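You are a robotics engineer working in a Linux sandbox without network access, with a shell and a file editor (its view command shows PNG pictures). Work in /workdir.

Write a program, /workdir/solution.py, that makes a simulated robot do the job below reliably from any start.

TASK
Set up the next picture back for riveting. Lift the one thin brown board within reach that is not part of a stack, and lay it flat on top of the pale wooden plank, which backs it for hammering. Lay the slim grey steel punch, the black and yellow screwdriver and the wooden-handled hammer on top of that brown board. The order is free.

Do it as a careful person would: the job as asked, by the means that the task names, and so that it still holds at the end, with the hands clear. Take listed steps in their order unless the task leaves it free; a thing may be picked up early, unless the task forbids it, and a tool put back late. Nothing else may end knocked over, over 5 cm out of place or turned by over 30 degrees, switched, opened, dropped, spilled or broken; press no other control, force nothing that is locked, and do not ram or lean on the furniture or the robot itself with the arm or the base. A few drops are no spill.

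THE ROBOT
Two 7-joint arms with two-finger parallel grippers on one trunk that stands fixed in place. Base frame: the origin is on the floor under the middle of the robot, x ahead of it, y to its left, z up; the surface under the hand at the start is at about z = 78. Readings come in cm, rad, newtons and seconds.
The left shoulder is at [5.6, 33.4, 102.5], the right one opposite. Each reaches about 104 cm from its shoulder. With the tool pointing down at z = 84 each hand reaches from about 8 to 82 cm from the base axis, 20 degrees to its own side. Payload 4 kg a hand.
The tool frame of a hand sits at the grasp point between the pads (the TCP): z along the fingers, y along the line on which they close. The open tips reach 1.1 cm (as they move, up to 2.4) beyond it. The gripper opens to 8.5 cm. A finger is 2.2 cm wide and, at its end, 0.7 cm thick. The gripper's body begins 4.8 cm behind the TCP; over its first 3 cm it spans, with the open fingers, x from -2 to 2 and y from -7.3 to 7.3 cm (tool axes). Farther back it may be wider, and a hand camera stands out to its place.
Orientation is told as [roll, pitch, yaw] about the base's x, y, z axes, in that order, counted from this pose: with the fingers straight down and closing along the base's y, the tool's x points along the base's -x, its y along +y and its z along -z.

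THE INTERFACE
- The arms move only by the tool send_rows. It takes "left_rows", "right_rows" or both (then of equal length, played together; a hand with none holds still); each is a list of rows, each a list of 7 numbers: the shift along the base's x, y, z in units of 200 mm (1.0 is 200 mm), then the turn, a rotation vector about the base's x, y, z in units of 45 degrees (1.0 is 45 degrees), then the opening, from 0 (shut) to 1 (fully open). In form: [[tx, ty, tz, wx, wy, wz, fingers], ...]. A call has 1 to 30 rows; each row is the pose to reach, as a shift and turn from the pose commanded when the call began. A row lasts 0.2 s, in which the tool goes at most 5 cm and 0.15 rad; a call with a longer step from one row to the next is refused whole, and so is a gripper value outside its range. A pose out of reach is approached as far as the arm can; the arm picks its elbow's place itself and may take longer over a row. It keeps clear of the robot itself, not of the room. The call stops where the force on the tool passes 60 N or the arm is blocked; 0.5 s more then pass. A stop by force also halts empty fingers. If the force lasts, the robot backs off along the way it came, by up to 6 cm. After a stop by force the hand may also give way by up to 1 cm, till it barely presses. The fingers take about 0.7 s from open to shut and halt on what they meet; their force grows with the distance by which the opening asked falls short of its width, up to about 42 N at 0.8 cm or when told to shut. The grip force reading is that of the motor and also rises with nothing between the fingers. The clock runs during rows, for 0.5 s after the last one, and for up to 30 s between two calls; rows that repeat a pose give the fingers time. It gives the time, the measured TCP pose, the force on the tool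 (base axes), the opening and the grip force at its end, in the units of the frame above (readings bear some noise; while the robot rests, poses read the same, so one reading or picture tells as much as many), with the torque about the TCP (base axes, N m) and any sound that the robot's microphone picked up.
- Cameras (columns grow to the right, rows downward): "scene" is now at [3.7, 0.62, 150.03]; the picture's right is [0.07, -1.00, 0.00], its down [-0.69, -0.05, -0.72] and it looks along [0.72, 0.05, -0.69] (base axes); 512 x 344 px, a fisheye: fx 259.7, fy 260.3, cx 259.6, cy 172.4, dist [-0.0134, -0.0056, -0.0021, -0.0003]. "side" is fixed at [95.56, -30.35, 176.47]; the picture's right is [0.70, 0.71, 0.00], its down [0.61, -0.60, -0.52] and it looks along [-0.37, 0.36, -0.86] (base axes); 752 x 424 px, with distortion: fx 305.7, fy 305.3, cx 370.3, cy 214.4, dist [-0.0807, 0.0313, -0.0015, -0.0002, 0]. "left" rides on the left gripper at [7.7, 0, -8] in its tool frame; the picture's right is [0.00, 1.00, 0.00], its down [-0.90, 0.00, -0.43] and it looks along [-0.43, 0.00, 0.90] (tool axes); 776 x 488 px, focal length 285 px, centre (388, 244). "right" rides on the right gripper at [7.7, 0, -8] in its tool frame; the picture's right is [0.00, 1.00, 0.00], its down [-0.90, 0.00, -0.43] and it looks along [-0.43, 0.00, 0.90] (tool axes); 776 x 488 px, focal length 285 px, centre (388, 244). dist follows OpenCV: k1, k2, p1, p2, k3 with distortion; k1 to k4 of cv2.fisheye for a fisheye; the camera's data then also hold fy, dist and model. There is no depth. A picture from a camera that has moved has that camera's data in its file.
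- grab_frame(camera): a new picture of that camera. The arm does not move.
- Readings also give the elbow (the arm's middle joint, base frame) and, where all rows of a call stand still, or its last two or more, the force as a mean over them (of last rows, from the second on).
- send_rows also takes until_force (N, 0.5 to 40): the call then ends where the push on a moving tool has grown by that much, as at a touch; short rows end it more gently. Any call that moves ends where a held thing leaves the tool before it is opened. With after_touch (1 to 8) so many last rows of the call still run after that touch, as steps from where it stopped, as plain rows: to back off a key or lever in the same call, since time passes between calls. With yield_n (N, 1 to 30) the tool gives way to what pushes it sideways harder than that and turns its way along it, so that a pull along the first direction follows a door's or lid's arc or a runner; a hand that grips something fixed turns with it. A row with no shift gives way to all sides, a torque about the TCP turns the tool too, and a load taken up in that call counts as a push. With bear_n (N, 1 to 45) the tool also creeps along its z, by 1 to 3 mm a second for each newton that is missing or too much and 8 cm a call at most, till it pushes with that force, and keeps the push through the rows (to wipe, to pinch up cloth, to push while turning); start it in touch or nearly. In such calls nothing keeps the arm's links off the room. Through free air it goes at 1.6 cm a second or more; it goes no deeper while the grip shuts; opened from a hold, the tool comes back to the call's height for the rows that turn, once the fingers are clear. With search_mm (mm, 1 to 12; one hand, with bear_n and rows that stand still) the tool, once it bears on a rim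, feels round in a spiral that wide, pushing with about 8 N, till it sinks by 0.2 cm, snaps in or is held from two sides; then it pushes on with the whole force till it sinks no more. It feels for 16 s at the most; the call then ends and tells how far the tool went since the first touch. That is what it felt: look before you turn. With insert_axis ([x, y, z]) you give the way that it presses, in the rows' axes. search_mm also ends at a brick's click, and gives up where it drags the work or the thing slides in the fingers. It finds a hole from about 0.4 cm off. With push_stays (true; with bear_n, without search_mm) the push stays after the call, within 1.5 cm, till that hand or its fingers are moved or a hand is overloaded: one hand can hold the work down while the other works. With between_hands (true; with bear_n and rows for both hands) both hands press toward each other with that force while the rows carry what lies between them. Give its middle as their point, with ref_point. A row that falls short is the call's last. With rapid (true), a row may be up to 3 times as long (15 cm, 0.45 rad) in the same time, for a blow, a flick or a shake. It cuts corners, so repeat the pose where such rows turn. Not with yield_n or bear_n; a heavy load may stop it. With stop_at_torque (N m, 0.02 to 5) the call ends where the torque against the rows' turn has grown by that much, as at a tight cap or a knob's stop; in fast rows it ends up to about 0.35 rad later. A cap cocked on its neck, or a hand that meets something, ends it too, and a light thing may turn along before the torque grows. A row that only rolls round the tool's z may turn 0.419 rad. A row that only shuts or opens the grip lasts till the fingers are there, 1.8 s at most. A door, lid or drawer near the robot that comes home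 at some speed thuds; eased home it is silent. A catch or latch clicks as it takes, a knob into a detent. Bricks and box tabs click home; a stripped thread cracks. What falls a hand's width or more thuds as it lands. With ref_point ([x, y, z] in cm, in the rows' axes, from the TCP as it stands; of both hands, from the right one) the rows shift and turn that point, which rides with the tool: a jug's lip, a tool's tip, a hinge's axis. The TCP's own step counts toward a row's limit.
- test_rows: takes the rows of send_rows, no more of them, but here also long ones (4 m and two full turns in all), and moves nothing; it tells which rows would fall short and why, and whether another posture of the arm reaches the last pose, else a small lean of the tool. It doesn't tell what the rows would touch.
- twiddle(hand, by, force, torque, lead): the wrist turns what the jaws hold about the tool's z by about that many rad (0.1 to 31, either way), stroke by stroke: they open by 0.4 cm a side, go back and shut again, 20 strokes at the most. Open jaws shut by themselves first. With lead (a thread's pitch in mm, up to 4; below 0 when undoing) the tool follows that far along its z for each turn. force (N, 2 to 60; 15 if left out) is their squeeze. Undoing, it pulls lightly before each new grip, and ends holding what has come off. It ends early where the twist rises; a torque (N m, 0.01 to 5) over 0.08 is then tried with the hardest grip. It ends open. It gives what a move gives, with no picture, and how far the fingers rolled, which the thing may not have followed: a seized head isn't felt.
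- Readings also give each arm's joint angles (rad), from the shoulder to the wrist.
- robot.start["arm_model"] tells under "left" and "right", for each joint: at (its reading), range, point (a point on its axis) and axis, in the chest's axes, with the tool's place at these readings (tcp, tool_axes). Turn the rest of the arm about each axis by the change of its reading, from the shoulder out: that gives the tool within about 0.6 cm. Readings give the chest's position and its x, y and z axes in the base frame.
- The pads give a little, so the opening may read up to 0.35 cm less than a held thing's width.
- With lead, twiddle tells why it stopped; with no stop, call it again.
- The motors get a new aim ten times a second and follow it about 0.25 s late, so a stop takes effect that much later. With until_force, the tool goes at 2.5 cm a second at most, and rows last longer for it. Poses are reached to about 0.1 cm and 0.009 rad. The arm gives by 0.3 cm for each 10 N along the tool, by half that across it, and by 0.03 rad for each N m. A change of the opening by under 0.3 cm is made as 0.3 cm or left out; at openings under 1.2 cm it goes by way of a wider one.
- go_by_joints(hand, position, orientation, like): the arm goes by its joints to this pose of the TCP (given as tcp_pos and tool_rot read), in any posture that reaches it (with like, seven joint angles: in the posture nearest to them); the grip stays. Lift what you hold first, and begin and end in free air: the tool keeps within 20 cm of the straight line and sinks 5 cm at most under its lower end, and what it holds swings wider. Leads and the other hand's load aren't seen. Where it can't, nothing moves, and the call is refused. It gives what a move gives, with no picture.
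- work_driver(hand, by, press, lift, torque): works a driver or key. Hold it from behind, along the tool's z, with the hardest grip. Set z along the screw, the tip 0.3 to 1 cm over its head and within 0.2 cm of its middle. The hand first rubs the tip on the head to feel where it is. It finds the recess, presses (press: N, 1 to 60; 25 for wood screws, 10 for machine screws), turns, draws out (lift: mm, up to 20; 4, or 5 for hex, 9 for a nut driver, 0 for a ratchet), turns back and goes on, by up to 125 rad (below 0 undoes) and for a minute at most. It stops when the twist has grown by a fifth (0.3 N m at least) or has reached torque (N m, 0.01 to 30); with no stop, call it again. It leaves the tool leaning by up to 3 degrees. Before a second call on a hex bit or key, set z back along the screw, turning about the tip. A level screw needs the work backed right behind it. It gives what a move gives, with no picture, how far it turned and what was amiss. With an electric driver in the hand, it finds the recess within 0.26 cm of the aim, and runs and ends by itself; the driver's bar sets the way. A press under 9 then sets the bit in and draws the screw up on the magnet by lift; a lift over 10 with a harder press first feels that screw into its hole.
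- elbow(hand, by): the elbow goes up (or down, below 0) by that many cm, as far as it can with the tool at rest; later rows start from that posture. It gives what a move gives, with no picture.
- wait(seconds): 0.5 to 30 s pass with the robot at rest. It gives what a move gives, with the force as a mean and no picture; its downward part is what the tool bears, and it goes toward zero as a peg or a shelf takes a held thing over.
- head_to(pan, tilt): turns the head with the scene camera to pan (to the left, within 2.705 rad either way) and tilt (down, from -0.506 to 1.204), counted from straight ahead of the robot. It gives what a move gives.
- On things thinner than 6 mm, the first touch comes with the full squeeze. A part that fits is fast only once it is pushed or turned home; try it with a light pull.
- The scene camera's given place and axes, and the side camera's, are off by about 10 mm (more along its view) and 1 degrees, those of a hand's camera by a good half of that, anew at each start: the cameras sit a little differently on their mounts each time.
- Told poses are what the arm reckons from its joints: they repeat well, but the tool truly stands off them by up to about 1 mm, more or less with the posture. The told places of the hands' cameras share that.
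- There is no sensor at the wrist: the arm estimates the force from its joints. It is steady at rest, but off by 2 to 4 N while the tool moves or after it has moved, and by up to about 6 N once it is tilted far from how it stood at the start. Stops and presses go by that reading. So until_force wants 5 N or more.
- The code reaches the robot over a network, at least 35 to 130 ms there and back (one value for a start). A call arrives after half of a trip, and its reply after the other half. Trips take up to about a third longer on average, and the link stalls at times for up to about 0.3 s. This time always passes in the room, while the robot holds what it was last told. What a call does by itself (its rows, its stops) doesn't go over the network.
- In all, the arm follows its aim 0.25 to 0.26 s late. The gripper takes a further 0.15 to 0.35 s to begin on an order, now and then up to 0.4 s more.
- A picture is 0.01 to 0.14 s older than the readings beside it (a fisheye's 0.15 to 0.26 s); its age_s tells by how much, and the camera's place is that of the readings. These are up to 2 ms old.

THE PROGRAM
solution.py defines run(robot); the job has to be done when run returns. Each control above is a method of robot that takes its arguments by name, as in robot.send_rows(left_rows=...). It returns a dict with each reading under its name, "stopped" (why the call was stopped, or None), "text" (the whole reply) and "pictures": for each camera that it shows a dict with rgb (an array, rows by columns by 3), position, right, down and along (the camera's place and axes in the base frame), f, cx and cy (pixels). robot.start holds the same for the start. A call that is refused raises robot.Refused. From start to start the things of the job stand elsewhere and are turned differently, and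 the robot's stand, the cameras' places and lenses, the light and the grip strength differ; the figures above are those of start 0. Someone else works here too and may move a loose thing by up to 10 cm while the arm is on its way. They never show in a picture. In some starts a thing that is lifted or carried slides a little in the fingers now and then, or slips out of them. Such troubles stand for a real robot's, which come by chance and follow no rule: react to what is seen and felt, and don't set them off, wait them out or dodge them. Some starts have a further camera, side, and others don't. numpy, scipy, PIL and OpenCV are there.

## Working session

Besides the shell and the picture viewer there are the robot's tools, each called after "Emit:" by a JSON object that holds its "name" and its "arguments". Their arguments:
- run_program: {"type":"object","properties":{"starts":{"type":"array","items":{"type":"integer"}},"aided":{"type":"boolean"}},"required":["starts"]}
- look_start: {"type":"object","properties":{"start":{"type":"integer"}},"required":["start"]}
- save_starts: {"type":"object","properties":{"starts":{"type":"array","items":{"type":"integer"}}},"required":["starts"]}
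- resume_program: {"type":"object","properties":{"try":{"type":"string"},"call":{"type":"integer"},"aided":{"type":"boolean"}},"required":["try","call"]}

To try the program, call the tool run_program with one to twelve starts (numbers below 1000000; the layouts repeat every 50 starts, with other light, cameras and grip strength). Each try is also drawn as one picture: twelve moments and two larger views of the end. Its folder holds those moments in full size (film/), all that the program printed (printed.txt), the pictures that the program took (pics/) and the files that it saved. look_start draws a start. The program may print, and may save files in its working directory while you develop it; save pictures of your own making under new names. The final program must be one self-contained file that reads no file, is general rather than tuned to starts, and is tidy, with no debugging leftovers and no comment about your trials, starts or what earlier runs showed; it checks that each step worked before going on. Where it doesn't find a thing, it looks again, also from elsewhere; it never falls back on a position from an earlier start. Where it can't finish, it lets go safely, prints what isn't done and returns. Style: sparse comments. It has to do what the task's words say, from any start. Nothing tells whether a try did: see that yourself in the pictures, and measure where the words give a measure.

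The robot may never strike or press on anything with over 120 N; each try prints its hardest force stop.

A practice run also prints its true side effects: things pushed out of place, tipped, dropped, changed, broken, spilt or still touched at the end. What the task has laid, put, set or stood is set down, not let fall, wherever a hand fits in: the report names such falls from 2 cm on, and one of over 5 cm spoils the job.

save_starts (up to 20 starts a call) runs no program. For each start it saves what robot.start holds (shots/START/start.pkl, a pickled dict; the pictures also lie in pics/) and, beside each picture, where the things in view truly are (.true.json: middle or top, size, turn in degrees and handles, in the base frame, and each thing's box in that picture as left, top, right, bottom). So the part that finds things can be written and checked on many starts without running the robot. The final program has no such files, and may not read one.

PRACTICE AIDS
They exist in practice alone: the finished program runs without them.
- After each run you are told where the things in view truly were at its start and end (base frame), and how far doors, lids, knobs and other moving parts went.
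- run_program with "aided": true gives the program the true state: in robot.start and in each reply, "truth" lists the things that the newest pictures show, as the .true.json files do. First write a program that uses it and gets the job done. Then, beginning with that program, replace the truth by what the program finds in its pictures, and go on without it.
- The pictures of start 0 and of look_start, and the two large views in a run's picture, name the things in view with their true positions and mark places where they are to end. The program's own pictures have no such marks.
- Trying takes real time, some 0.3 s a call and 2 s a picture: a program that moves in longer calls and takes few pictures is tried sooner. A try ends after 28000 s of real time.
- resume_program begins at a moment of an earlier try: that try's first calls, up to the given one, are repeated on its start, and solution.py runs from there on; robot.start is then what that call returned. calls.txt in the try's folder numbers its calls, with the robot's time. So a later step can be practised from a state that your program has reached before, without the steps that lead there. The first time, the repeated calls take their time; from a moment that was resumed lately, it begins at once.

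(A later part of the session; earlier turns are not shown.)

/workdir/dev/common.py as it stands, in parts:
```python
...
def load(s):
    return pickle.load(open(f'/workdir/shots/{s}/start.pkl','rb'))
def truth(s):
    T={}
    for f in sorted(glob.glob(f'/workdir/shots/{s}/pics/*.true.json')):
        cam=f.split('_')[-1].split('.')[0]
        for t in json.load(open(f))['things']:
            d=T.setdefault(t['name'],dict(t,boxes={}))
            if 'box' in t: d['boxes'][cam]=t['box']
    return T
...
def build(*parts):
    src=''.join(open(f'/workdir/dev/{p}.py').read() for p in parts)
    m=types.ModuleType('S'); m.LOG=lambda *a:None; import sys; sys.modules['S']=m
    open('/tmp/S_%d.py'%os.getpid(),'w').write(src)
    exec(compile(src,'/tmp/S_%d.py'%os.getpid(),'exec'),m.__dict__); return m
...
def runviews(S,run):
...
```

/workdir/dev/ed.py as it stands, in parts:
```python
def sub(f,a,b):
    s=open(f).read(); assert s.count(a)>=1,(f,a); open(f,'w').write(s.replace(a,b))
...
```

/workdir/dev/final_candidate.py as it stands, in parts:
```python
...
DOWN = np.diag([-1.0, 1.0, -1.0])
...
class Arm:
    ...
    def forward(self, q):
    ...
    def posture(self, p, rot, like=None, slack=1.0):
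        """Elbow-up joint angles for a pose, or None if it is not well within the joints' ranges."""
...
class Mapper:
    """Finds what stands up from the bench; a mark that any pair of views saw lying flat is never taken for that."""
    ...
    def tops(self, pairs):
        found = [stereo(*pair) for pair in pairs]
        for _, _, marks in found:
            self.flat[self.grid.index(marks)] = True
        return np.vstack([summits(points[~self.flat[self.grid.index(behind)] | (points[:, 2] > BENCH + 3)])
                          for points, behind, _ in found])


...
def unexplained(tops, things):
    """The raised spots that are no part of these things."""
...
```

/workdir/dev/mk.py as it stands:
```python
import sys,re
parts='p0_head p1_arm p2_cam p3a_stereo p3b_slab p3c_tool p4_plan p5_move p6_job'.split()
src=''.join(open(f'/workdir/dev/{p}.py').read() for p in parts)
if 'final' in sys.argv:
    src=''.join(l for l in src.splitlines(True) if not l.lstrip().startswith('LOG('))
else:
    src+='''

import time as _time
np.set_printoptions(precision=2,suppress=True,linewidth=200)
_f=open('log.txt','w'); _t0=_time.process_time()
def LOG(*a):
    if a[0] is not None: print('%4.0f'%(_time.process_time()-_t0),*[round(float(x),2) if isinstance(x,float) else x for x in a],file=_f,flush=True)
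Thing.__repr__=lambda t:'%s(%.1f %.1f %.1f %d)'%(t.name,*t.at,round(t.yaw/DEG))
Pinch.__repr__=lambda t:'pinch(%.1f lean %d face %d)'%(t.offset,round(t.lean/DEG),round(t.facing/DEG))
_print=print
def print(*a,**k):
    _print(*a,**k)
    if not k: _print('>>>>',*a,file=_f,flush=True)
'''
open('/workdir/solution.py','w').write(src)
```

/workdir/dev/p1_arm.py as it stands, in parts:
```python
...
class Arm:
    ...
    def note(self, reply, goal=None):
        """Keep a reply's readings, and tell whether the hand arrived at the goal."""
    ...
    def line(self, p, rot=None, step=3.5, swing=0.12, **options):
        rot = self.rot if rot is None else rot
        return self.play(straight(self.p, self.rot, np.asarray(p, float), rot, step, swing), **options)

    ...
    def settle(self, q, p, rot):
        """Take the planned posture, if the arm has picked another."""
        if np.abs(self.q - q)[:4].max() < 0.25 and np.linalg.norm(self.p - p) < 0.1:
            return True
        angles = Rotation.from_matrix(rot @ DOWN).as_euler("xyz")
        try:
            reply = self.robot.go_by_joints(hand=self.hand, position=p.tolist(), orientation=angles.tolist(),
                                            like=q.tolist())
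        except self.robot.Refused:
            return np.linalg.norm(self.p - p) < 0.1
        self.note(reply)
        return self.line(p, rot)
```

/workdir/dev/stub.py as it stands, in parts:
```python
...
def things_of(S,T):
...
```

View /workdir/runs/022_start42/film.png

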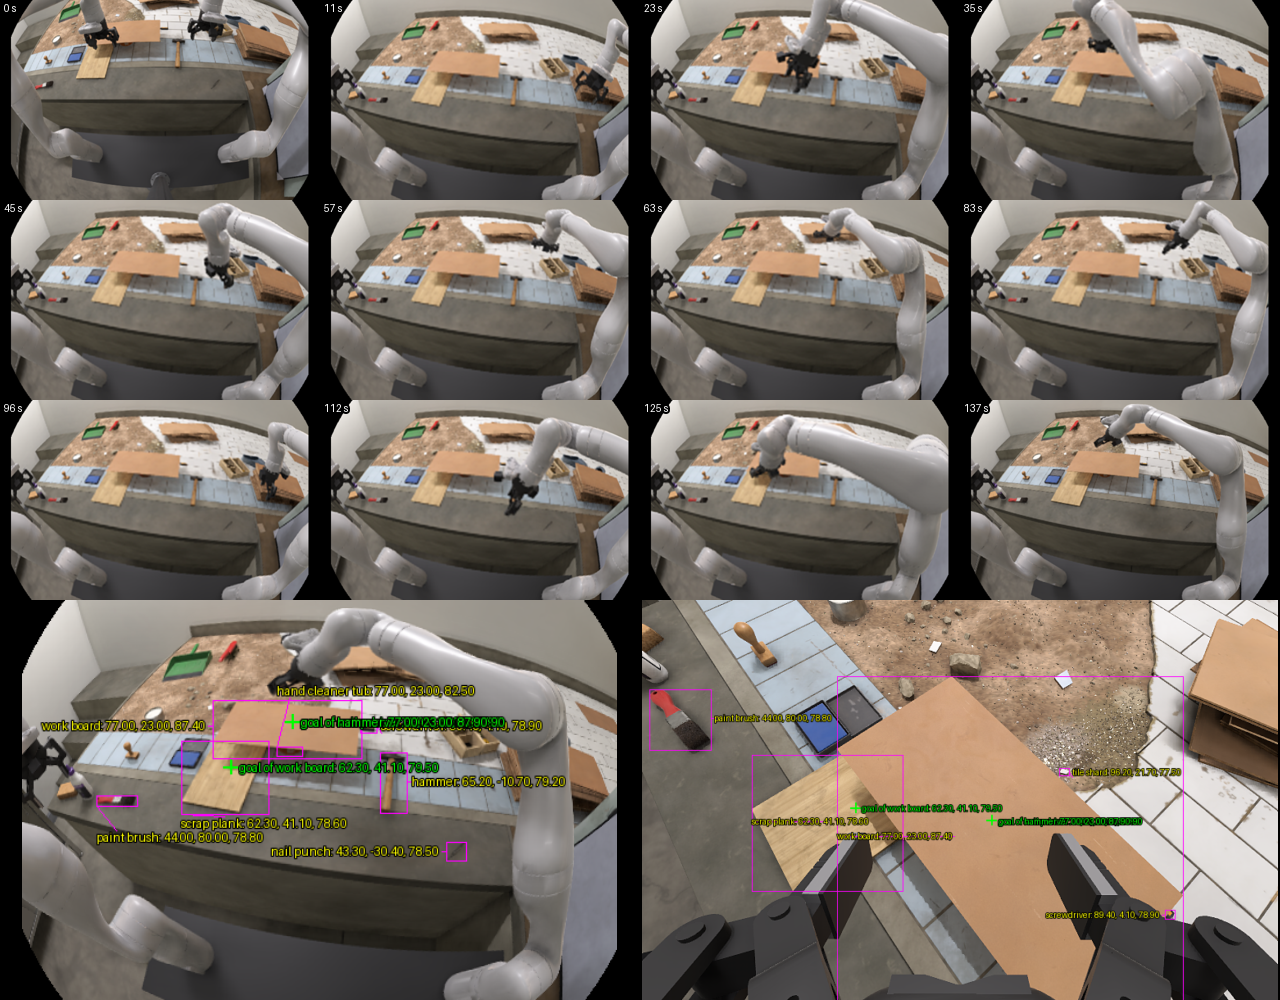

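View /workdir/runs/022_start40/film.png

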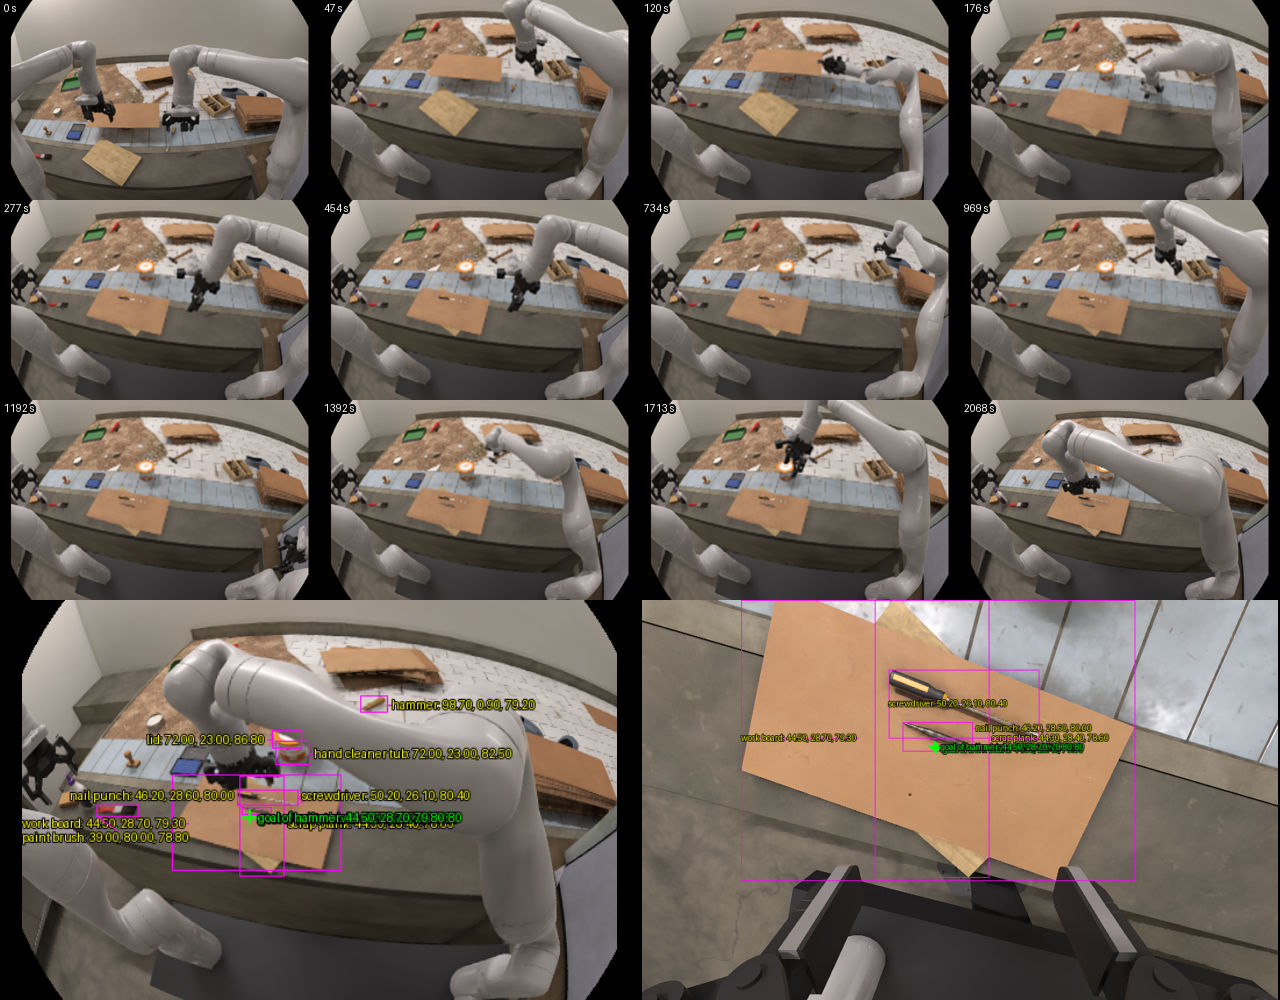

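```bash
cd /workdir/dev && cat ed.py && python - <<'E'
from ed import sub
sub('p1_arm.py','''        angles = Rotation.from_matrix(rot @ DOWN).as_euler("xyz")
''','''        angles = Rotation.from_matrix(rot @ DOWN).as_euler("xyz")
        LOG("settle", self.p, self.q, "->", p, q)
''')
sub('p1_arm.py','''        self.note(reply)
        return self.line(p, rot)''','''        self.note(reply)
        LOG("settled", self.p, self.q, self.stopped, reply["text"][:200].replace("\\n", " "))
        return self.line(p, rot)''')
E
python mk.py; cat stub.py; cat plantest.py; cat common.py; cat table.py
```

```text
def sub(f,a,b):
    s=open(f).read(); assert s.count(a)>=1,(f,a); open(f,'w').write(s.replace(a,b))
def between(f,a,b,new):
    s=open(f).read(); i=s.index(a); j=s.index(b,i) if b else len(s); open(f,'w').write(s[:i]+new+s[j:])
import numpy as np
def things_of(S,T):
    D=S.DEG; out={}
    for n,k in (('work board','board'),('scrap plank','plank'),('hammer','hammer'),('screwdriver','screwdriver'),('nail punch','punch')):
        if n in T:
            t=T[n]; c=np.array(t['centre'],float); c[2]=c[2]-t['size'][2]/2 if k=='board' else 78.0
            yaw=t['yaw']*D
            if k=='board': yaw=np.pi/2+S.wrap(yaw-np.pi/2,np.pi)
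            out[k]=S.Thing(k,c,yaw)
    return out
def box(c,l,w,h,yaw=0):
    g=np.array([(x,y,z) for x in np.arange(-l/2+.5,l/2) for y in np.arange(-w/2+.5,w/2) for z in np.arange(h-.5,0,-1)])
    R=np.array([[np.cos(yaw),-np.sin(yaw),0],[np.sin(yaw),np.cos(yaw),0],[0,0,1]])
    return np.column_stack([g@R.T+[c[0],c[1],78],np.full(len(g),.5)])
def clutter(b):
    o=b[:2]-[72,23]; tub=box(b,12,12,9.3); tub=tub[np.hypot(*(tub[:,:2]-b[:2]).T)<5.6]
    return [tub,box(o+[88,-42],19,19,6.5,0.75),box(o+[64,59],14.4,11,1.6),box(o+[77,-70],35,30,14),box(o+[39,80],3.5,18.5,1.7)]
from common import *
import stub,time,sys
S=build('p0_head','p1_arm','p4_plan'); D=S.DEG
for s in map(int,sys.argv[1:]) if sys.argv[1:] else range(40):
    A=S.Arm(types.SimpleNamespace(start=load(s)),'right'); T=stub.things_of(S,truth(s)); C=stub.clutter(T['board'].at)
    t=time.time()
    room=S.Room(78,[T['plank']],C+[T[n].balls() for n in S.TOOLS])
    skews={}
    for k in range(-30,31,10):
        p,rot=S.board_grip(T['board'],k*D); poses=[(p-rot[:,2]*7+S.UP*12,rot),(p-rot[:,2]*7,rot),(p,rot),(p+S.UP*5,rot)]
        c=(k/25)**2+3*S.strain(A,poses)+2*S.crowding(room.gap(S.along(poses,S.hand_spheres(3.4))),0.4,2)
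        if c<np.inf: skews[k*D]=c
    r=S.rank_layings(A,room,T['board'],T['plank'],skews)
    line='%2d '%s
    if not r:
        r=S.rank_layings(A,S.Room(78,[T['plank']],C),T['board'],T['plank'],skews); line+='BLOCKED '
        if not r: print(line,'none',skews); continue
    c,k,laid=r[0]; line+='c%.1f k%d yaw%d(%d) d%s |'%(c,round(k/D),laid.yaw/D,T['plank'].yaw/D%180,np.round((laid.at-T['plank'].at)[:2]@laid.axes[:2,:2],1))
    T['board']=laid
    for n in ('screwdriver','hammer','punch'):
        room=S.Room(78,[T['plank'],laid],C+[T[m].balls() for m in S.TOOLS if m!=n])
        try:
            pin,sk,w,spot=S.plan_transfer(A,room,T[n],S.spots_on_board(n,laid,T['plank'],1))
            line+=' %s o%.1f l%d k%d w%.1f %s y%d|'%(n[0],pin.offset,round(pin.lean/D),round(sk/D),w,np.round((spot.at-laid.at)@laid.axes)[:2].astype(int),round((spot.yaw-laid.yaw)/D)); T[n]=spot
        except S.Trouble as e: line+=' %s FAIL |'%n
    print(line,'%.1fs'%(time.time()-t))
import pickle, json, glob, numpy as np
def load(s):
    return pickle.load(open(f'/workdir/shots/{s}/start.pkl','rb'))
def truth(s):
    T={}
    for f in sorted(glob.glob(f'/workdir/shots/{s}/pics/*.true.json')):
        cam=f.split('_')[-1].split('.')[0]
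        for t in json.load(open(f))['things']:
            d=T.setdefault(t['name'],dict(t,boxes={}))
            if 'box' in t: d['boxes'][cam]=t['box']
    return T
import cv2, types, os
def pic(path):
    j=json.load(open(path[:-4]+'.json')); j['rgb']=cv2.imread(path)[...,::-1].copy(); return j
def fake_arm(S,j,gap=8.53):
    ax=np.column_stack([j['right'],j['down'],j['along']])
    a=np.radians(25.5); C=np.array([[0,1,0],[-np.cos(a),0,-np.sin(a)],[-np.sin(a),0,np.cos(a)]]).T
    R=ax@C.T; p=np.array(j['position'])-R@np.array([7.75,0,-8.0])
    return types.SimpleNamespace(at=(p,R),gap=gap)
def build(*parts):
    src=''.join(open(f'/workdir/dev/{p}.py').read() for p in parts)
    m=types.ModuleType('S'); m.LOG=lambda *a:None; import sys; sys.modules['S']=m
    open('/tmp/S_%d.py'%os.getpid(),'w').write(src)
    exec(compile(src,'/tmp/S_%d.py'%os.getpid(),'exec'),m.__dict__); return m
def survey(S,run,n=7,mount=np.zeros(6)):
    fs=sorted(f for f in glob.glob(f'/workdir/runs/{run}/pics/*_right.png') if '/000_' not in f)[:n]
    return [S.View(j,mount,fake_arm(S,j)) for j in map(pic,fs)]
np.set_printoptions(precision=2,suppress=True,linewidth=170)
NEW=[12,13,14,18,19,20,24,25,28,32,35,39]
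def views(S,s):
    C=pickle.load(open('/workdir/dev/cal.pkl','rb'))
    return survey(S,f'009_start{s}',18,C[s]) if s in NEW else survey(S,f'006_start{s}',7,C[s])
def runviews(S,run):
    import re
    m=re.search(r'mount \[(.*?)\]',open(f'/workdir/runs/{run}/log.txt').read()); mount=np.array(m.group(1).split(),float)/[1,1,1,57,57,57]
    fs=sorted((f for f in glob.glob(f'/workdir/runs/{run}/pics/*_right.png') if '/000_' not in f),key=lambda f:int(os.path.basename(f).split('_')[0]))
    V=[S.View(j,mount,fake_arm(S,j)) for j in map(pic,fs)]
    for v,f in zip(V,fs): v.name=os.path.basename(f)
    pairs=[(a,b) for a,b in zip(V,V[1:]) if abs(np.linalg.norm(a.eye-b.eye)-7)<0.3 and np.abs(a.axes-b.axes).max()<0.03]
    return V,pairs
from common import *
for s in range(40):
    T=truth(s)
    f=lambda n:('%5.1f %5.1f %4d'%(*T[n]['centre'][:2],T[n]['yaw'])) if n in T else ' '*16
    print('%2d'%s,'|',f('work board')[:11],'| P',f('scrap plank'),'| u',f('nail punch'),'| s',f('screwdriver'),'| h',f('hammer'))
```

Emit:
{"name": "run_program", "arguments": {"starts": [48,42]}}

```text
start 48: the program ran to its end; ended at 290 s after 178 calls; force stops 0; side effects: rubble was pushed out of place; picture: runs/023_start48/film.png
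truly, at the start (base frame, cm): work board middle [72.0, 23.0, 87.4], turned -90.0 degrees; scrap plank middle [46.7, 4.3, 78.6], turned 166.0 degrees; nail punch middle [41.7, -16.6, 78.5], turned -172.0 degrees; screwdriver middle [82.6, -22.4, 78.9], turned 6.0 degrees; hammer middle [78.4, -11.3, 79.2], turned 8.0 degrees; picture hanger ring middle [72.1, -0.7, 78.1], turned to -2.9 degrees (shut 0.0, open 100.0); picture hanger middle [71.3, 0.7, 78.1], turned -150.0 degrees; hand cleaner tub middle [72.0, 23.0, 82.5], turned -90.0 degrees; ink pad middle [64.0, 59.0, 78.8], turned -90.0 degrees
truly, at the end (base frame, cm): work board middle [76.1, 42.7, 83.9], turned -76.0 degrees; scrap plank middle [46.7, 4.3, 78.6], turned 166.0 degrees; nail punch middle [41.7, -16.6, 78.5], turned -172.0 degrees; screwdriver middle [82.6, -22.4, 78.9], turned 6.0 degrees; hammer middle [94.4, 16.7, 78.8], turned 8.0 degrees; lid middle [72.0, 23.0, 86.8], turned -90.0 degrees; hand cleaner tub middle [72.0, 23.0, 82.5], turned -90.0 degrees; tile shard middle [79.1, 50.3, 77.5], turned -90.0 degrees; ink pad middle [63.7, 60.6, 78.8], turned -88.0 degrees; mortar crumb middle [83.7, 30.9, 77.6], turned -90.0 degrees; picture hanger middle [71.3, 0.7, 78.1], turned -150.0 degrees; picture hanger ring middle [72.1, -0.7, 78.1], turned to -2.9 degrees (shut 0.0, open 100.0); paint brush middle [39.0, 80.0, 78.8], turned -82.0 degrees; mortar lump middle [78.1, 67.3, 78.4], turned -125.0 degrees; mortar lump middle [93.8, 53.9, 79.1], turned -90.0 degrees
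truly, parts that move: picture hanger ring turns from 0 (shut) to 100 (open) degrees: -2.9 at the start, -2.9 to -2.9 on the way, -2.9 at the end; picture hanger ring turns from 0 (shut) to 100 (open) degrees: 26.7 at the start, 26.7 to 26.7 on the way, 26.7 at the end; picture hanger ring turns from 0 (shut) to 100 (open) degrees: 5.9 at the start, 5.9 to 5.9 on the way, 5.9 at the end; picture hanger ring turns from 0 (shut) to 100 (open) degrees: -2.9 at the start, -2.9 to -2.9 on the way, -2.9 at the end; picture hanger ring turns from 0 (shut) to 100 (open) degrees: -6.9 at the start, -6.9 to -6.9 on the way, -6.9 at the end; picture hanger ring turns from 0 (shut) to 100 (open) degrees: 29.5 at the start, 29.5 to 29.5 on the way, 29.5 at the end; picture hanger ring turns from 0 (shut) to 100 (open) degrees: 26.6 at the start, 26.6 to 26.6 on the way, 26.6 at the end
Trying again: the board is no longer where it was.
Stopping: found no way to lay the board.
Not done: board, screwdriver, hammer, punch.

start 42: the program ran to its end; ended at 141 s after 117 calls; force stops 0; side effects: none; picture: runs/023_start42/film.png
truly, at the start (base frame, cm): work board middle [77.0, 23.0, 87.4], turned -90.0 degrees; scrap plank middle [62.3, 41.1, 78.6], turned 178.0 degrees; nail punch middle [43.3, -30.4, 78.5], turned 134.0 degrees; screwdriver middle [89.4, 4.1, 78.9], turned 90.0 degrees; hammer middle [65.2, -10.7, 79.2], turned 175.0 degrees; hand cleaner tub middle [77.0, 23.0, 82.5], turned -90.0 degrees; picture hanger middle [76.3, 0.7, 78.1], turned -150.0 degrees
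truly, at the end (base frame, cm): work board middle [77.0, 23.0, 87.4], turned -90.0 degrees; scrap plank middle [62.3, 41.1, 78.6], turned 178.0 degrees; nail punch middle [43.3, -30.4, 78.5], turned 134.0 degrees; screwdriver middle [89.4, 4.1, 78.9], turned 90.0 degrees; hammer middle [65.2, -10.7, 79.2], turned 175.0 degrees; hand cleaner tub middle [77.0, 23.0, 82.5], turned -90.0 degrees; picture hanger middle [76.3, 0.7, 78.1], turned -150.0 degrees; tile shard middle [96.2, 21.7, 77.5], turned -90.0 degrees; paint brush middle [44.0, 80.0, 78.8], turned -82.0 degrees
truly, parts that move: picture hanger ring turns from 0 (shut) to 100 (open) degrees: -2.9 at the start, -2.9 to 26.7 on the way, -2.9 at the end; picture hanger ring turns from 0 (shut) to 100 (open) degrees: 26.7 at the start, 26.7 to 26.7 on the way, 26.7 at the end; picture hanger ring turns from 0 (shut) to 100 (open) degrees: 5.9 at the start, 5.9 to 5.9 on the way, 5.9 at the end; picture hanger ring turns from 0 (shut) to 100 (open) degrees: 29.5 at the start, 29.5 to 29.5 on the way, 29.5 at the end; picture hanger ring turns from 0 (shut) to 100 (open) degrees: -6.9 at the start, -6.9 to -6.9 on the way, -6.9 at the end; picture hanger ring turns from 0 (shut) to 100 (open) degrees: -2.9 at the start, -2.9 to -2.9 on the way, -2.9 at the end
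Stopping: the board and the plank were not both found.
Not done: board, screwdriver, hammer, punch.
```

```bash
cd /workdir/runs && sed -n 10,48p 023_start48/log.txt | cut -c1-250; echo ======; grep -E "slab|mount|settle" 023_start42/log.txt | cut -c1-200
```

```text
   1 travel True 8.6 5.0 [ 54.68 -11.75 106.  ] [0. 0. 0.] [ 0.13  0.    0.22  0.   -0.11 -0.02  0.08] None
   1 travel True 8.6 5.0 [ 45.75 -32.97 106.  ] [0. 0. 0.] [ 0.27 -0.01  0.28  0.01 -0.01 -0.    0.01] None
   1 settle [ 45.75 -32.97 106.  ] [ 0.44  0.02  0.28  1.86  0.25  1.   -0.8 ] -> [ 45.75 -32.97 106.  ] [ 0.17  0.03  0.    1.85  0.26  1.01 -0.81]
   1 settled [ 45.75 -33.03 106.02] [ 0.44  0.02  0.28  1.86  0.25  1.01 -0.79] None time_s: 53.7 left_tcp_pos: [23.5, 63.31, 113.45] left_tool_rot: [0.002, 0.002, 1.171] left_wrist_force: [0.2, 0.7, 0.3] left_torque: [-0.16, -0.1, -0.1] left_grip_wi
   1 travel True 8.6 5.0 [ 74.61 -22.55 106.  ] [0. 0. 0.] [ 0.12  0.    0.2   0.   -0.16 -0.02  0.11] None
   1 travel True 7.6 5.0 [ 83.09  -0.62 105.  ] [0. 0. 0.] [ 0.01 -0.    0.04  0.01 -0.05 -0.01  0.03] None
   9 mount [ 0.28 -0.74  0.35  0.45  0.87 -0.17]
  11 slab board 1.7441472 board(72.1 23.0 87.2 90) 1.0
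  11 slab plank 1.5133803 plank(46.7 4.3 78.0 166) 1.0
  19 sightings hammer [(0.81, [78.3, -11.6, 78.0], 9), (0.45, [97.3, -64.2, 78.0], 226), (0.44, [82.3, -56.2, 78.0], 236)]
  26 sightings screwdriver [(0.8, [82.5, -22.5, 78.0], 6), (0.64, [69.6, -23.7, 78.0], 182), (0.59, [69.9, -23.6, 78.0], 186)]
  39 sightings punch [(0.81, [41.9, -16.6, 78.0], 190), (0.43, [85.9, 22.7, 78.0], 92), (0.3, [87.4, 24.0, 78.0], 113)]
  40 board costs 1.84 6.77
  40 travel True 12.4 5.0 [ 70.95  -9.98 100.78] [0. 0. 0.] [-0.03 -0.   -0.07  0.01  0.05 -0.01 -0.02] None
  42 sightings hammer [(0.83, [78.5, -11.5, 78.0], 9), (0.36, [67.8, -13.8, 78.0], 297), (0.33, [68.2, -13.7, 78.0], 298)]
  48 plan hammer(78.5 -11.5 78.0 9) (pinch(-6.5 lean 52 face 0), 0, 8.54, hammer(94.5 16.5 78.0 9))
  48 travel True 10.9 5.0 [ 71.13 -12.66  92.37] [0. 0. 0.] [ 0.2   0.01  0.3   0.01  0.49  0.06 -0.59] None
  48 settle [ 71.13 -12.66  92.37] [ 0.59  0.65  0.3   1.86 -0.16 -0.24 -0.1 ] -> [ 71.13 -12.66  92.37] [ 0.38  0.64  0.    1.85 -0.65 -0.3   0.49]
  48 settled [ 71.15 -12.67  92.41] [ 0.38  0.64 -0.01  1.85 -0.64 -0.3   0.47] None time_s: 118.5 left_tcp_pos: [23.5, 63.31, 113.45] left_tool_rot: [0.002, 0.002, 1.171] left_wrist_force: [-0.9, -0.4, -0.7] left_torque: [-0.08, -0.16, -0.02] left_g
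  48 low 0.58 0.0
  48 touch [ 71.15 -12.65  79.51] [0.5 1.1 3.5] stopped in row 13 (right hand): the force on the tool changed by as much as was asked; the commanded pose now lies on the row's line, as far along as the tool got
  48 rise 0.12
  48 holds hammer 2.09 [-0.2  0.1  1.7] [-0.08 -0.36 -0.08]
  48 holds hammer 2.09 [ 1.1  0.8 -0.7] [ 0.01  0.12 -0.16]
  48 holds hammer 2.09 [1.  0.8 0.3] [-0.24  0.13 -0.33]
  48 travel True -4.5 -5.2 [87.13 15.34 85.37] [0. 0. 0.] [ 0.14  0.05  1.04  0.02 -1.29  0.01  0.35] None
  48 settle [87.13 15.34 85.37] [ 0.8   1.45  1.04  0.37 -0.63  0.67 -0.53] -> [87.13 15.34 85.37] [ 0.66  1.39  0.    0.35  0.67  0.67 -0.88]
  48 settled [87.2 15.3 85.3] [ 0.67  1.39  0.04  0.35  0.62  0.66 -0.87] None time_s: 140.9 left_tcp_pos: [23.51, 63.31, 113.45] left_tool_rot: [0.002, 0.002, 1.171] left_wrist_force: [-0.6, -1.1, -0.5] left_torque: [0.02, -0.1, -0.02] left_grip_wid
  48 touch [87.07 15.4  80.6 ] [-1.1 -0.3  0.8] None
  48 down 0.12 None
  48 holds hammer 2.09 [-1.1 -0.3  0.8] [-0.08  0.05  0.12]
  48 laying -20.0 board(46.7 4.3 79.2 134) [0.  0.  1.2]
  49 travel True 8.3 4.5 [69.87 -5.56 99.39] [0. 0. 0.] [-0.6   0.56 -1.41 -0.03  1.37 -1.01 -0.53] None
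  49 settle [69.87 -5.56 99.39] [-0.63  1.55 -1.41  1.51 -0.46  0.38  0.46] -> [69.87 -5.56 99.39] [-0.03  1.    0.    1.54 -1.84  1.39  0.99]
  49 settled [69.82 -5.56 99.43] [-0.05  1.   -0.03  1.54 -1.82  1.37  0.99] None time_s: 162.9 left_tcp_pos: [23.5, 63.3, 113.45] left_tool_rot: [0.002, 0.002, 1.171] left_wrist_force: [-0.5, 0.2, 0.5] left_torque: [-0.1, -0.08, 0.01] left_grip_widt
  49 head [-0.04  0.31  0.99  0.62  0.14  0.21] 3.66 0.11
>>>> Trying again: the board is no longer where it was.
  49 travel True 6.5 5.0 [ 55.19  26.46 103.18] [0. 0. 0.] [ 0.26  0.08  0.93  0.03 -0.88 -0.1   0.32] None
  49 settle [ 55.19  26.46 103.18] [ 1.4   1.03  0.93  0.72 -0.13  1.12 -0.98] -> [ 55.19  26.46 103.18] [ 1.14  0.94  0.    0.69  0.75  1.22 -1.3 ]
======
   0 settle [ 41.99 -36.87 108.  ] [-0.66  0.3  -0.66  1.48  0.08  1.57  2.53] -> [ 41.99 -36.87 108.  ] [-0.17  0.24  0.    1.49 -0.07  1.57  2.71]
   0 settled [ 42.01 -36.85 108.02] [-0.21  0.24 -0.06  1.48 -0.06  1.58  2.7 ] None time_s: 11.2 left_tcp_pos: [23.5, 63.29, 113.49] left_tool_rot: [-0.005, 0.007, 1.241] left_wrist_force: [0.7, 1.0,
   1 settle [ 58.   15.5 110. ] [ 1.07  0.83  0.59  0.58 -0.1   1.44 -0.74] -> [ 58.   15.5 110. ] [ 0.91  0.81  0.    0.58  0.38  1.45 -0.9 ]
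   1 settled [ 58.03  15.48 110.04] [ 0.92  0.81  0.02  0.58  0.37  1.45 -0.89] None time_s: 38.7 left_tcp_pos: [23.48, 63.3, 113.48] left_tool_rot: [-0.005, 0.007, 1.241] left_wrist_force: [1.2, 0.8,
   1 settle [ 45.75 -32.97 106.  ] [ 0.45  0.02  0.29  1.86  0.25  1.   -0.79] -> [ 45.75 -32.97 106.  ] [ 0.17  0.03  0.    1.85  0.26  1.01 -0.81]
   1 settled [ 45.74 -32.95 106.  ] [ 0.45  0.02  0.29  1.86  0.25  1.01 -0.79] None time_s: 51.1 left_tcp_pos: [23.48, 63.3, 113.48] left_tool_rot: [-0.005, 0.007, 1.241] left_wrist_force: [-0.1, 0.7
   9 mount [-0.03  0.62  0.47 -0.45  0.05 -0.24]
  10 slab board 1.6860832 board(77.1 22.9 87.3 90) 0.98
  10 slab plank 1.0374578 plank(62.3 41.1 78.0 -2) 0.75
  11 settle [ 67.32  -9.75 105.  ] [ 0.04  0.62 -0.4   1.12  0.    1.05  0.55] -> [ 67.32  -9.75 105.  ] [ 0.24  0.59  0.    1.12 -0.28  1.09  0.72]
  11 settled [ 67.26  -9.71 104.95] [ 0.24  0.59 -0.    1.12 -0.28  1.09  0.71] None time_s: 83.2 left_tcp_pos: [23.48, 63.3, 113.47] left_tool_rot: [-0.005, 0.007, 1.241] left_wrist_force: [-1.5, -1.
  11 settle [ 65.39 -30.55 104.  ] [ 0.16  0.51  0.26  1.24 -0.21  1.16  0.29] -> [ 65.39 -30.55 104.  ] [ 0.02  0.51  0.    1.23 -0.04  1.14  0.17]
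  11 settled [ 65.43 -30.5  103.97] [ 0.02  0.51  0.    1.23 -0.04  1.15  0.17] None time_s: 92.0 left_tcp_pos: [23.48, 63.3, 113.48] left_tool_rot: [-0.005, 0.007, 1.241] left_wrist_force: [0.1, -0.8
  11 settle [ 49.5 -42.  104. ] [ 0.32  0.33  0.48  1.54  0.12  1.26 -1.47] -> [ 49.5 -42.  104. ] [-0.02  0.32  0.    1.52  0.27  1.3  -1.62]
  11 settled [ 49.51 -42.02 104.02] [ 0.    0.32  0.04  1.52  0.26  1.3  -1.61] None time_s: 101.5 left_tcp_pos: [23.48, 63.3, 113.47] left_tool_rot: [-0.005, 0.007, 1.241] left_wrist_force: [0.6, -0.
  11 settle [ 36.5  -4.  104. ] [-0.04  0.26 -0.8   1.7  -0.01  1.08  0.84] -> [ 36.5  -4.  104. ] [ 0.6   0.17  0.    1.72 -0.24  1.11  1.06]
  11 settled [ 36.52  -3.98 104.  ] [ 0.56  0.18 -0.04  1.72 -0.23  1.11  1.05] None time_s: 121.1 left_tcp_pos: [23.48, 63.3, 113.47] left_tool_rot: [-0.005, 0.007, 1.241] left_wrist_force: [0.9, 1.4
  11 settle [ 47.75  22.68 106.  ] [ 1.18  0.55  0.29  1.26  0.01  0.75 -0.27] -> [ 47.75  22.68 106.  ] [ 1.    0.55  0.    1.25  0.25  0.77 -0.44]
  11 settled [ 47.8   22.68 105.99] [ 1.    0.55 -0.01  1.25  0.25  0.78 -0.43] None time_s: 129.2 left_tcp_pos: [23.48, 63.3, 113.47] left_tool_rot: [-0.005, 0.007, 1.241] left_wrist_force: [2.7, 2.5
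  13 slab board 1.7074313 board(77.0 22.9 87.3 90) 1.0
  13 slab plank 1.0973736 plank(62.3 41.1 78.0 -2) 0.75
```

Emit:
{"name": "save_starts", "arguments": {"starts": [40,41,42,43,44,45,46,47,48,49]}}

```text
shots/40: start.pkl, pics/000_scene.true.json, pics/000_right.true.json, pics/000_left.true.json, pics/000_side.true.json
shots/41: start.pkl, pics/000_scene.true.json, pics/000_right.true.json, pics/000_left.true.json, pics/000_side.true.json
shots/42: start.pkl, pics/000_scene.true.json, pics/000_right.true.json, pics/000_left.true.json, pics/000_side.true.json
shots/43: start.pkl, pics/000_scene.true.json, pics/000_right.true.json, pics/000_left.true.json, pics/000_side.true.json
shots/44: start.pkl, pics/000_scene.true.json, pics/000_right.true.json, pics/000_left.true.json, pics/000_side.true.json
shots/45: start.pkl, pics/000_scene.true.json, pics/000_right.true.json, pics/000_left.true.json, pics/000_side.true.json
shots/46: start.pkl, pics/000_scene.true.json, pics/000_right.true.json, pics/000_left.true.json, pics/000_side.true.json
shots/47: start.pkl, pics/000_scene.true.json, pics/000_right.true.json, pics/000_left.true.json, pics/000_side.true.json
shots/48: start.pkl, pics/000_scene.true.json, pics/000_right.true.json, pics/000_left.true.json, pics/000_side.true.json
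shots/49: start.pkl, pics/000_scene.true.json, pics/000_right.true.json, pics/000_left.true.json, pics/000_side.true.json
```

```bash
cd /workdir/dev && cat > table.py <<'E'
from common import *
for s in range(50):
    T=truth(s); b=np.array(T['work board']['centre'][:2]) if 'work board' in T else None
    o=b-[72,23]
    f=lambda n:('%4.0f %4.0f %4d'%(*(np.array(T[n]['centre'][:2])),T[n]['yaw'])) if n in T else ' '*14
    print('%2d'%s,'%2d %2d'%tuple(o),'|P',f('scrap plank'),'|u',f('nail punch'),'|s',f('screwdriver'),'|h',f('hammer'))
A={}
for s in range(50):
    T=truth(s); o=np.array(T['work board']['centre'][:2])-[72,23]
    for n,t in T.items():
        if n not in('work board','scrap plank','nail punch','screwdriver','hammer'): A.setdefault(n,set()).add((tuple((np.array(t['centre'])-[*o,0]).round(0).tolist()),tuple(t.get('size',())),t.get('yaw')))
for n,v in A.items(): print(n,list(v)[:4])
E
python table.py; nproc; free -g | head -2
```

```text
 0  0  0 |P   45   12   -9 |u   37   -5  -24 |s   96   -7   71 |h   57  -16  109
 1  0 -5 |P   41   15   63 |u   50  -45   12 |s  101  -11   28 |h   74  -18   36
 2  5  0 |P   49   29 -108 |u   60  -37  137 |s   97  -12   96 |h   74  -14 -129
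 3  5  0 |P   52   32   87 |u   42   -9  131 |s   91    0   67 |h   67   -9   76
 4  0 -5 |P   42   14   97 |u   47  -51 -151 |s   99   -5   12 |h   63  -22  157
 5 -5 -5 |P   39   17   73 |u   33  -44   63 |s   88  -12  153 |h   55  -38 -157
 6 -5  0 |P   38   17   -1 |u   60  -28  119 |s   99   -5   53 |h   57  -14  174
 7  0  0 |P   42   43   99 |u   42  -42 -129 |s   94  -11  -66 |h   54   -1  155
 8 -5  0 |P   40   18  151 |u   31   -8  -35 |s   76  -11  138 |h   52  -15  155
 9  5  0 |P   50   16  167 |u   41  -36 -111 |s  106  -21   17 |h   70  -14  136
10 -5  0 |P   39    8  111 |u   57  -33   77 |s   90  -18  103 |h   77   -2   72
11 -5  0 |P   40    7  115 |u   33  -33 -172 |s   49  -29  144 |h   88   -4  130
12  0  0 |P   39   19  -89 |u   66  -10   16 |s   91  -19   65 |h   72  -20 -173
13  0  0 |P   42   30  -69 |u   61  -11  -25 |s   57  -24  132 |h   90    1  -15
14  0 -5 |P   44   21   17 |u   42   -8  162 |s   95  -19    2 |h   76    5 -173
15 -5  0 |P   36   35   76 |u   51  -41  -74 |s   87   -1    8 |h   69  -17 -145
16  5  0 |P   47   21  127 |u   65  -36 -145 |s  106  -18  -53 |h   62   -8 -175
17 -5 -5 |P   35   28   98 |u   40  -32 -130 |s   93  -12  105 |h   61  -28  -97
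18  0  0 |P   45   26   83 |u   69  -24  -79 |s   94   -4   61 |h   74   10   -4
19  0  0 |P   41   34  162 |u   36  -10   35 |s   97  -21   40 |h   86    3   83
20  5 -5 |P   50   -3  -23 |u   38  -28   17 |s   65  -37 -128 |h   95   -6  168
21  0  0 |P   46   22  -16 |u   58  -41 -114 |s   98   -1   84 |h   54   -8 -163
22 -5  0 |P   38   26  -44 |u   54  -44   52 |s   78  -19  175 |h   92   -9   -8
23  0  0 |P   44   22   -2 |u   60  -43   15 |s   96  -13  -48 |h   65  -14  -46
24 -5  0 |P   35   38  -65 |u   46  -19  -97 |s   86  -21  141 |h   76   -0  -88
25  0  0 |P   42   23  -94 |u   42  -23   49 |s  103   -2   35 |h   50   -1  171
26  5  0 |P   47   10  -80 |u   42  -24  -32 |s  105    0    0 |h   68  -24 -134
27 -5  0 |P   40   16  -95 |u   37  -18  -85 |s   67   -6  -11 |h   58  -36 -103
28  0  0 |P   43   32  175 |u   40    0  160 |s   62  -34  -47 |h   63  -12 -160
29 -5  0 |P   38   22  -90 |u   44  -20 -112 |s   81  -14  -70 |h   63  -23  -99
30  5 -5 |P   52   28  -32 |u   65  -23   13 |s   97   -0   29 |h   65   -4   98
31  5 -5 |P   49   30   21 |u   49  -33  -24 |s   88  -18  113 |h   67  -27 -172
32  0  0 |P   40   24 -180 |u   35  -24  178 |s   63  -31  166 |h   83    3   78
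33  0  0 |P   40    7  -66 |u   61  -17   70 |s   74  -20   51 |h   86   -1   18
34  0  0 |P   44   25  -93 |u   33  -24  103 |s   98  -13  -54 |h   83   -8  -71
35 -5  0 |P   35   36  -76 |u   27  -18  -51 |s   89   -6   -5 |h   94  -18    3
36  0  0 |P   47   31 -101 |u   58  -40  177 |s   94    3   21 |h   76  -16 -158
37  0  0 |P   44   38 -179 |u   42   -7  -37 |s  101  -13   54 |h   58  -36  -95
38  0  0 |P   46   31 -127 |u   34  -14   89 |s   85   -6   89 |h   63  -16   85
39  0  0 |P   37   43  -91 |u   40  -44  -94 |s   99   -3   87 |h   63  -11   97
40  0  0 |P   44   28   63 |u   48  -19  -75 |s   59   -6  161 |h   99    1  -39
41  5 -5 |P   47   11  131 |u   62  -49 -121 |s   86  -28 -177 |h   95  -10   -4
42  5  0 |P   62   41  178 |u   43  -30  134 |s   89    4   90 |h   65  -11  175
43  0  0 |P   45   16 -176 |u   48  -35   92 |s   99  -11  -17 |h   98  -22    9
44  0  0 |P   44   34 -149 |u   50  -34  -78 |s  102   -2   33 |h   75  -20  169
45  0  0 |P   44   37    1 |u   38  -10  126 |s   88   -6   70 |h   69  -17   92
46  0  0 |P   45   22  -60 |u   60  -28 -136 |s   94  -16   26 |h   63  -12 -180
47  0 -5 |P   51   26  -95 |u   31  -22   72 |s   63  -37 -132 |h   87   -5   69
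48  0  0 |P   47    4  166 |u   42  -17 -172 |s   83  -22    6 |h   78  -11    8
49  5  0 |P   50   14  167 |u   50  -46  -61 |s   92  -10  120 |h   74  -18   96
paint brush [((39.0, 80.0, 79.0), (18.5, 3.5, 1.7), -82.0)]
picture hanger [((71.0, 1.0, 78.0), (1.1, 1.8, 0.3), -150.0)]
glue bottle [((39.0, 96.0, 87.0), (6.6, 4.2, 17.5), -80.0)]
ink pad [((64.0, 59.0, 79.0), (11.0, 14.4, 1.6), -90.0)]
hand cleaner tub [((72.0, 23.0, 82.0), (11.0, 11.0, 8.9), -90.0)]
picture hanger ring [((72.0, -1.0, 78.0), (), None)]
tile shard [((79.0, 50.0, 78.0), (8.3, 8.1, 0.5), -90.0)]
mortar lump [((80.0, 57.0, 78.0), (5.8, 3.7, 2.1), -90.0)]
mortar crumb [((84.0, 31.0, 78.0), (1.6, 1.7, 0.6), -90.0)]
rubber stamp [((60.0, 85.0, 82.0), (6.2, 3.2, 7.8), -90.0)]
wooden caddy [((88.0, -42.0, 81.0), (19.1, 18.7, 6.5), -66.0)]
sanding block [((39.0, 110.0, 80.0), (11.0, 6.2, 3.0), -70.0)]
2
               total        used        free      shared  buff/cache   available
Mem:               3           0           3           0           0           3
```

```bash
cd /workdir/dev && python - <<'E'
from common import *
S=build('p0_head','p1_arm')
st=load(0)
for h in ('right','left'):
    A=S.Arm(types.SimpleNamespace(start=st),h)
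    print(h,A.shoulder,A.upper,A.fore,A.wrist,A.signs,A.low,A.high,A.upright.round(2).tolist())
    q=A.posture(A.p,A.rot); print(A.q,q, A.forward(q)[0] if q is not None else None,A.p)
print(json.load(open('/workdir/shots/42/pics/000_scene.true.json')).keys())
for t in json.load(open('/workdir/shots/42/pics/000_scene.true.json'))['things']: print(t)
E
```

```text
right [  6.   -33.01 102.48] 42.07483355307646 31.42817007329009 30.95002859171126 [ 1.  1. -1.  1. -1.  1. -1.] [-3.05 -2.2  -3.05  0.03 -3.05 -2.04 -3.05] [3.05 2.2  3.05 2.53 3.05 2.04 3.05] [[-1.0, -0.0, -0.0], [0.0, -1.0, -0.0], [-0.0, -0.0, 1.0]]
[ 0.09  0.38 -0.6   1.45  0.21  1.38  2.44] [0.5  0.32 0.   1.46 0.   1.36 2.64] [ 44.4  -11.75 105.  ] [ 44.45 -11.86 105.  ]
left [  6.02  32.99 102.48] 42.07548077778431 31.44159228381764 30.950021365164787 [-1.  1.  1.  1.  1.  1.  1.] [-3.05 -2.2  -3.05  0.03 -3.05 -2.04 -3.05] [3.05 2.2  3.05 2.53 3.05 2.04 3.05] [[-1.0, -0.0, -0.0], [0.0, -1.0, -0.0], [-0.0, -0.0, 1.0]]
[-0.85  0.1   0.04  1.68 -0.    1.36 -2.25] [-0.88  0.1   0.    1.68 -0.    1.36 -2.26] [ 28.26  59.88 106.82] [ 28.15  59.98 106.82]
dict_keys(['time_s', 'things'])
{'name': 'work board', 'centre': [77.0, 23.0, 87.4], 'size': [45.0, 22.2, 0.3], 'yaw': -90.0, 'tilt': 0, 'foot_top_z': [87.3, 87.6], 'box': [131, 34, 257, 80]}
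{'name': 'scrap plank', 'centre': [62.3, 41.1, 78.6], 'size': [30.0, 20.0, 1.2], 'yaw': 178.0, 'tilt': 0, 'foot_top_z': [78.0, 79.2], 'box': [112, 75, 178, 139]}
{'name': 'nail punch', 'centre': [43.3, -30.4, 78.5], 'size': [9.0, 0.9, 0.9], 'yaw': 134.0, 'tilt': 6, 'foot_top_z': [78.0, 79.0], 'box': [345, 137, 360, 154]}
{'name': 'screwdriver', 'centre': [89.4, 4.1, 78.9], 'size': [18.8, 1.7, 1.7], 'yaw': 90.0, 'tilt': 1, 'foot_top_z': [77.9, 79.9], 'handles': [[89.5, -2.3, 78.8]], 'box': [257, 47, 271, 52]}
{'name': 'hammer', 'centre': [65.2, -10.7, 79.2], 'size': [23.4, 8.4, 2.4], 'yaw': 175.0, 'tilt': 2, 'foot_top_z': [77.8, 80.5], 'handles': [[60.8, -10.1, 79.1]], 'box': [277, 66, 301, 118]}
{'name': 'hand cleaner tub', 'centre': [77.0, 23.0, 82.5], 'size': [11.0, 11.0, 8.9], 'yaw': -90.0, 'tilt': 0, 'foot_top_z': [78.0, 86.9], 'box': [187, 73, 210, 81]}
{'name': 'picture hanger', 'centre': [76.3, 0.7, 78.1], 'size': [1.1, 1.8, 0.3], 'yaw': -150.0, 'tilt': 0, 'foot_top_z': [78.0, 78.3]}
```

```bash
cd /workdir/dev && cat > mktops.py <<'E'
# pool of real clutter maps (scene coordinates), movable things removed
from common import *
import stub
S=build('p0_head','p1_arm','p2_cam','p3a_stereo','p3b_slab','p3c_tool','p4_plan','p5_move','p6_job')
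pool={}
for run in [f'021_start{s}' for s in (73,74,76,77,78,80,81,82)]+['023_start42','023_start48']:
    s=int(run.split('start')[1])%50
    V,pairs=runviews(S,run); tops=S.Mapper().tops(pairs[:9])
    T=stub.things_of(S,truth(s)); o=np.r_[T['board'].at[:2]-[72,23],0]
    pool[run]=S.unexplained(tops,T.values())-o
    print(run,len(tops),len(pool[run]),flush=True)
pickle.dump(pool,open('tops.pkl','wb'))
im=np.full((2*130*3,5*130*3,3),255,np.uint8)
ims=[]
for k,t in pool.items():
    im=np.full((130*2,190*2,3),255,np.uint8)
    for x,y,z in t[np.argsort(t[:,2])]:
        c=cv2.applyColorMap(np.uint8([[np.clip((z-78)*25,0,255)]]),cv2.COLORMAP_JET)[0,0].tolist()
        cv2.rectangle(im,(int((100-y)*2),int((130-x)*2)),(int((100-y)*2)+1,int((130-x)*2)+1),c,-1)
    for g in (-50,0,50): cv2.line(im,((100-g)*2,250),((100-g)*2,259),(0,0,0))
    for g in (50,100): cv2.line(im,(0,(130-g)*2),(8,(130-g)*2),(0,0,0))
    cv2.rectangle(im,(0,0),(379,259),(0,0,0)); cv2.putText(im,k,(15,245),0,0.4,(0,0,0)); ims.append(im)
ims+= [ims[0]*0]*2
cv2.imwrite('a.png',np.vstack([np.hstack(ims[i:i+3]) for i in range(0,9,3)]))
E
python mktops.py
```

```text
021_start73 1283 496
021_start74 1176 645
021_start76 1347 535
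021_start77 1056 555
021_start78 1485 617
021_start80 943 447
021_start81 1096 484
021_start82 842 473
023_start42 1084 528
023_start48 1689 595
```

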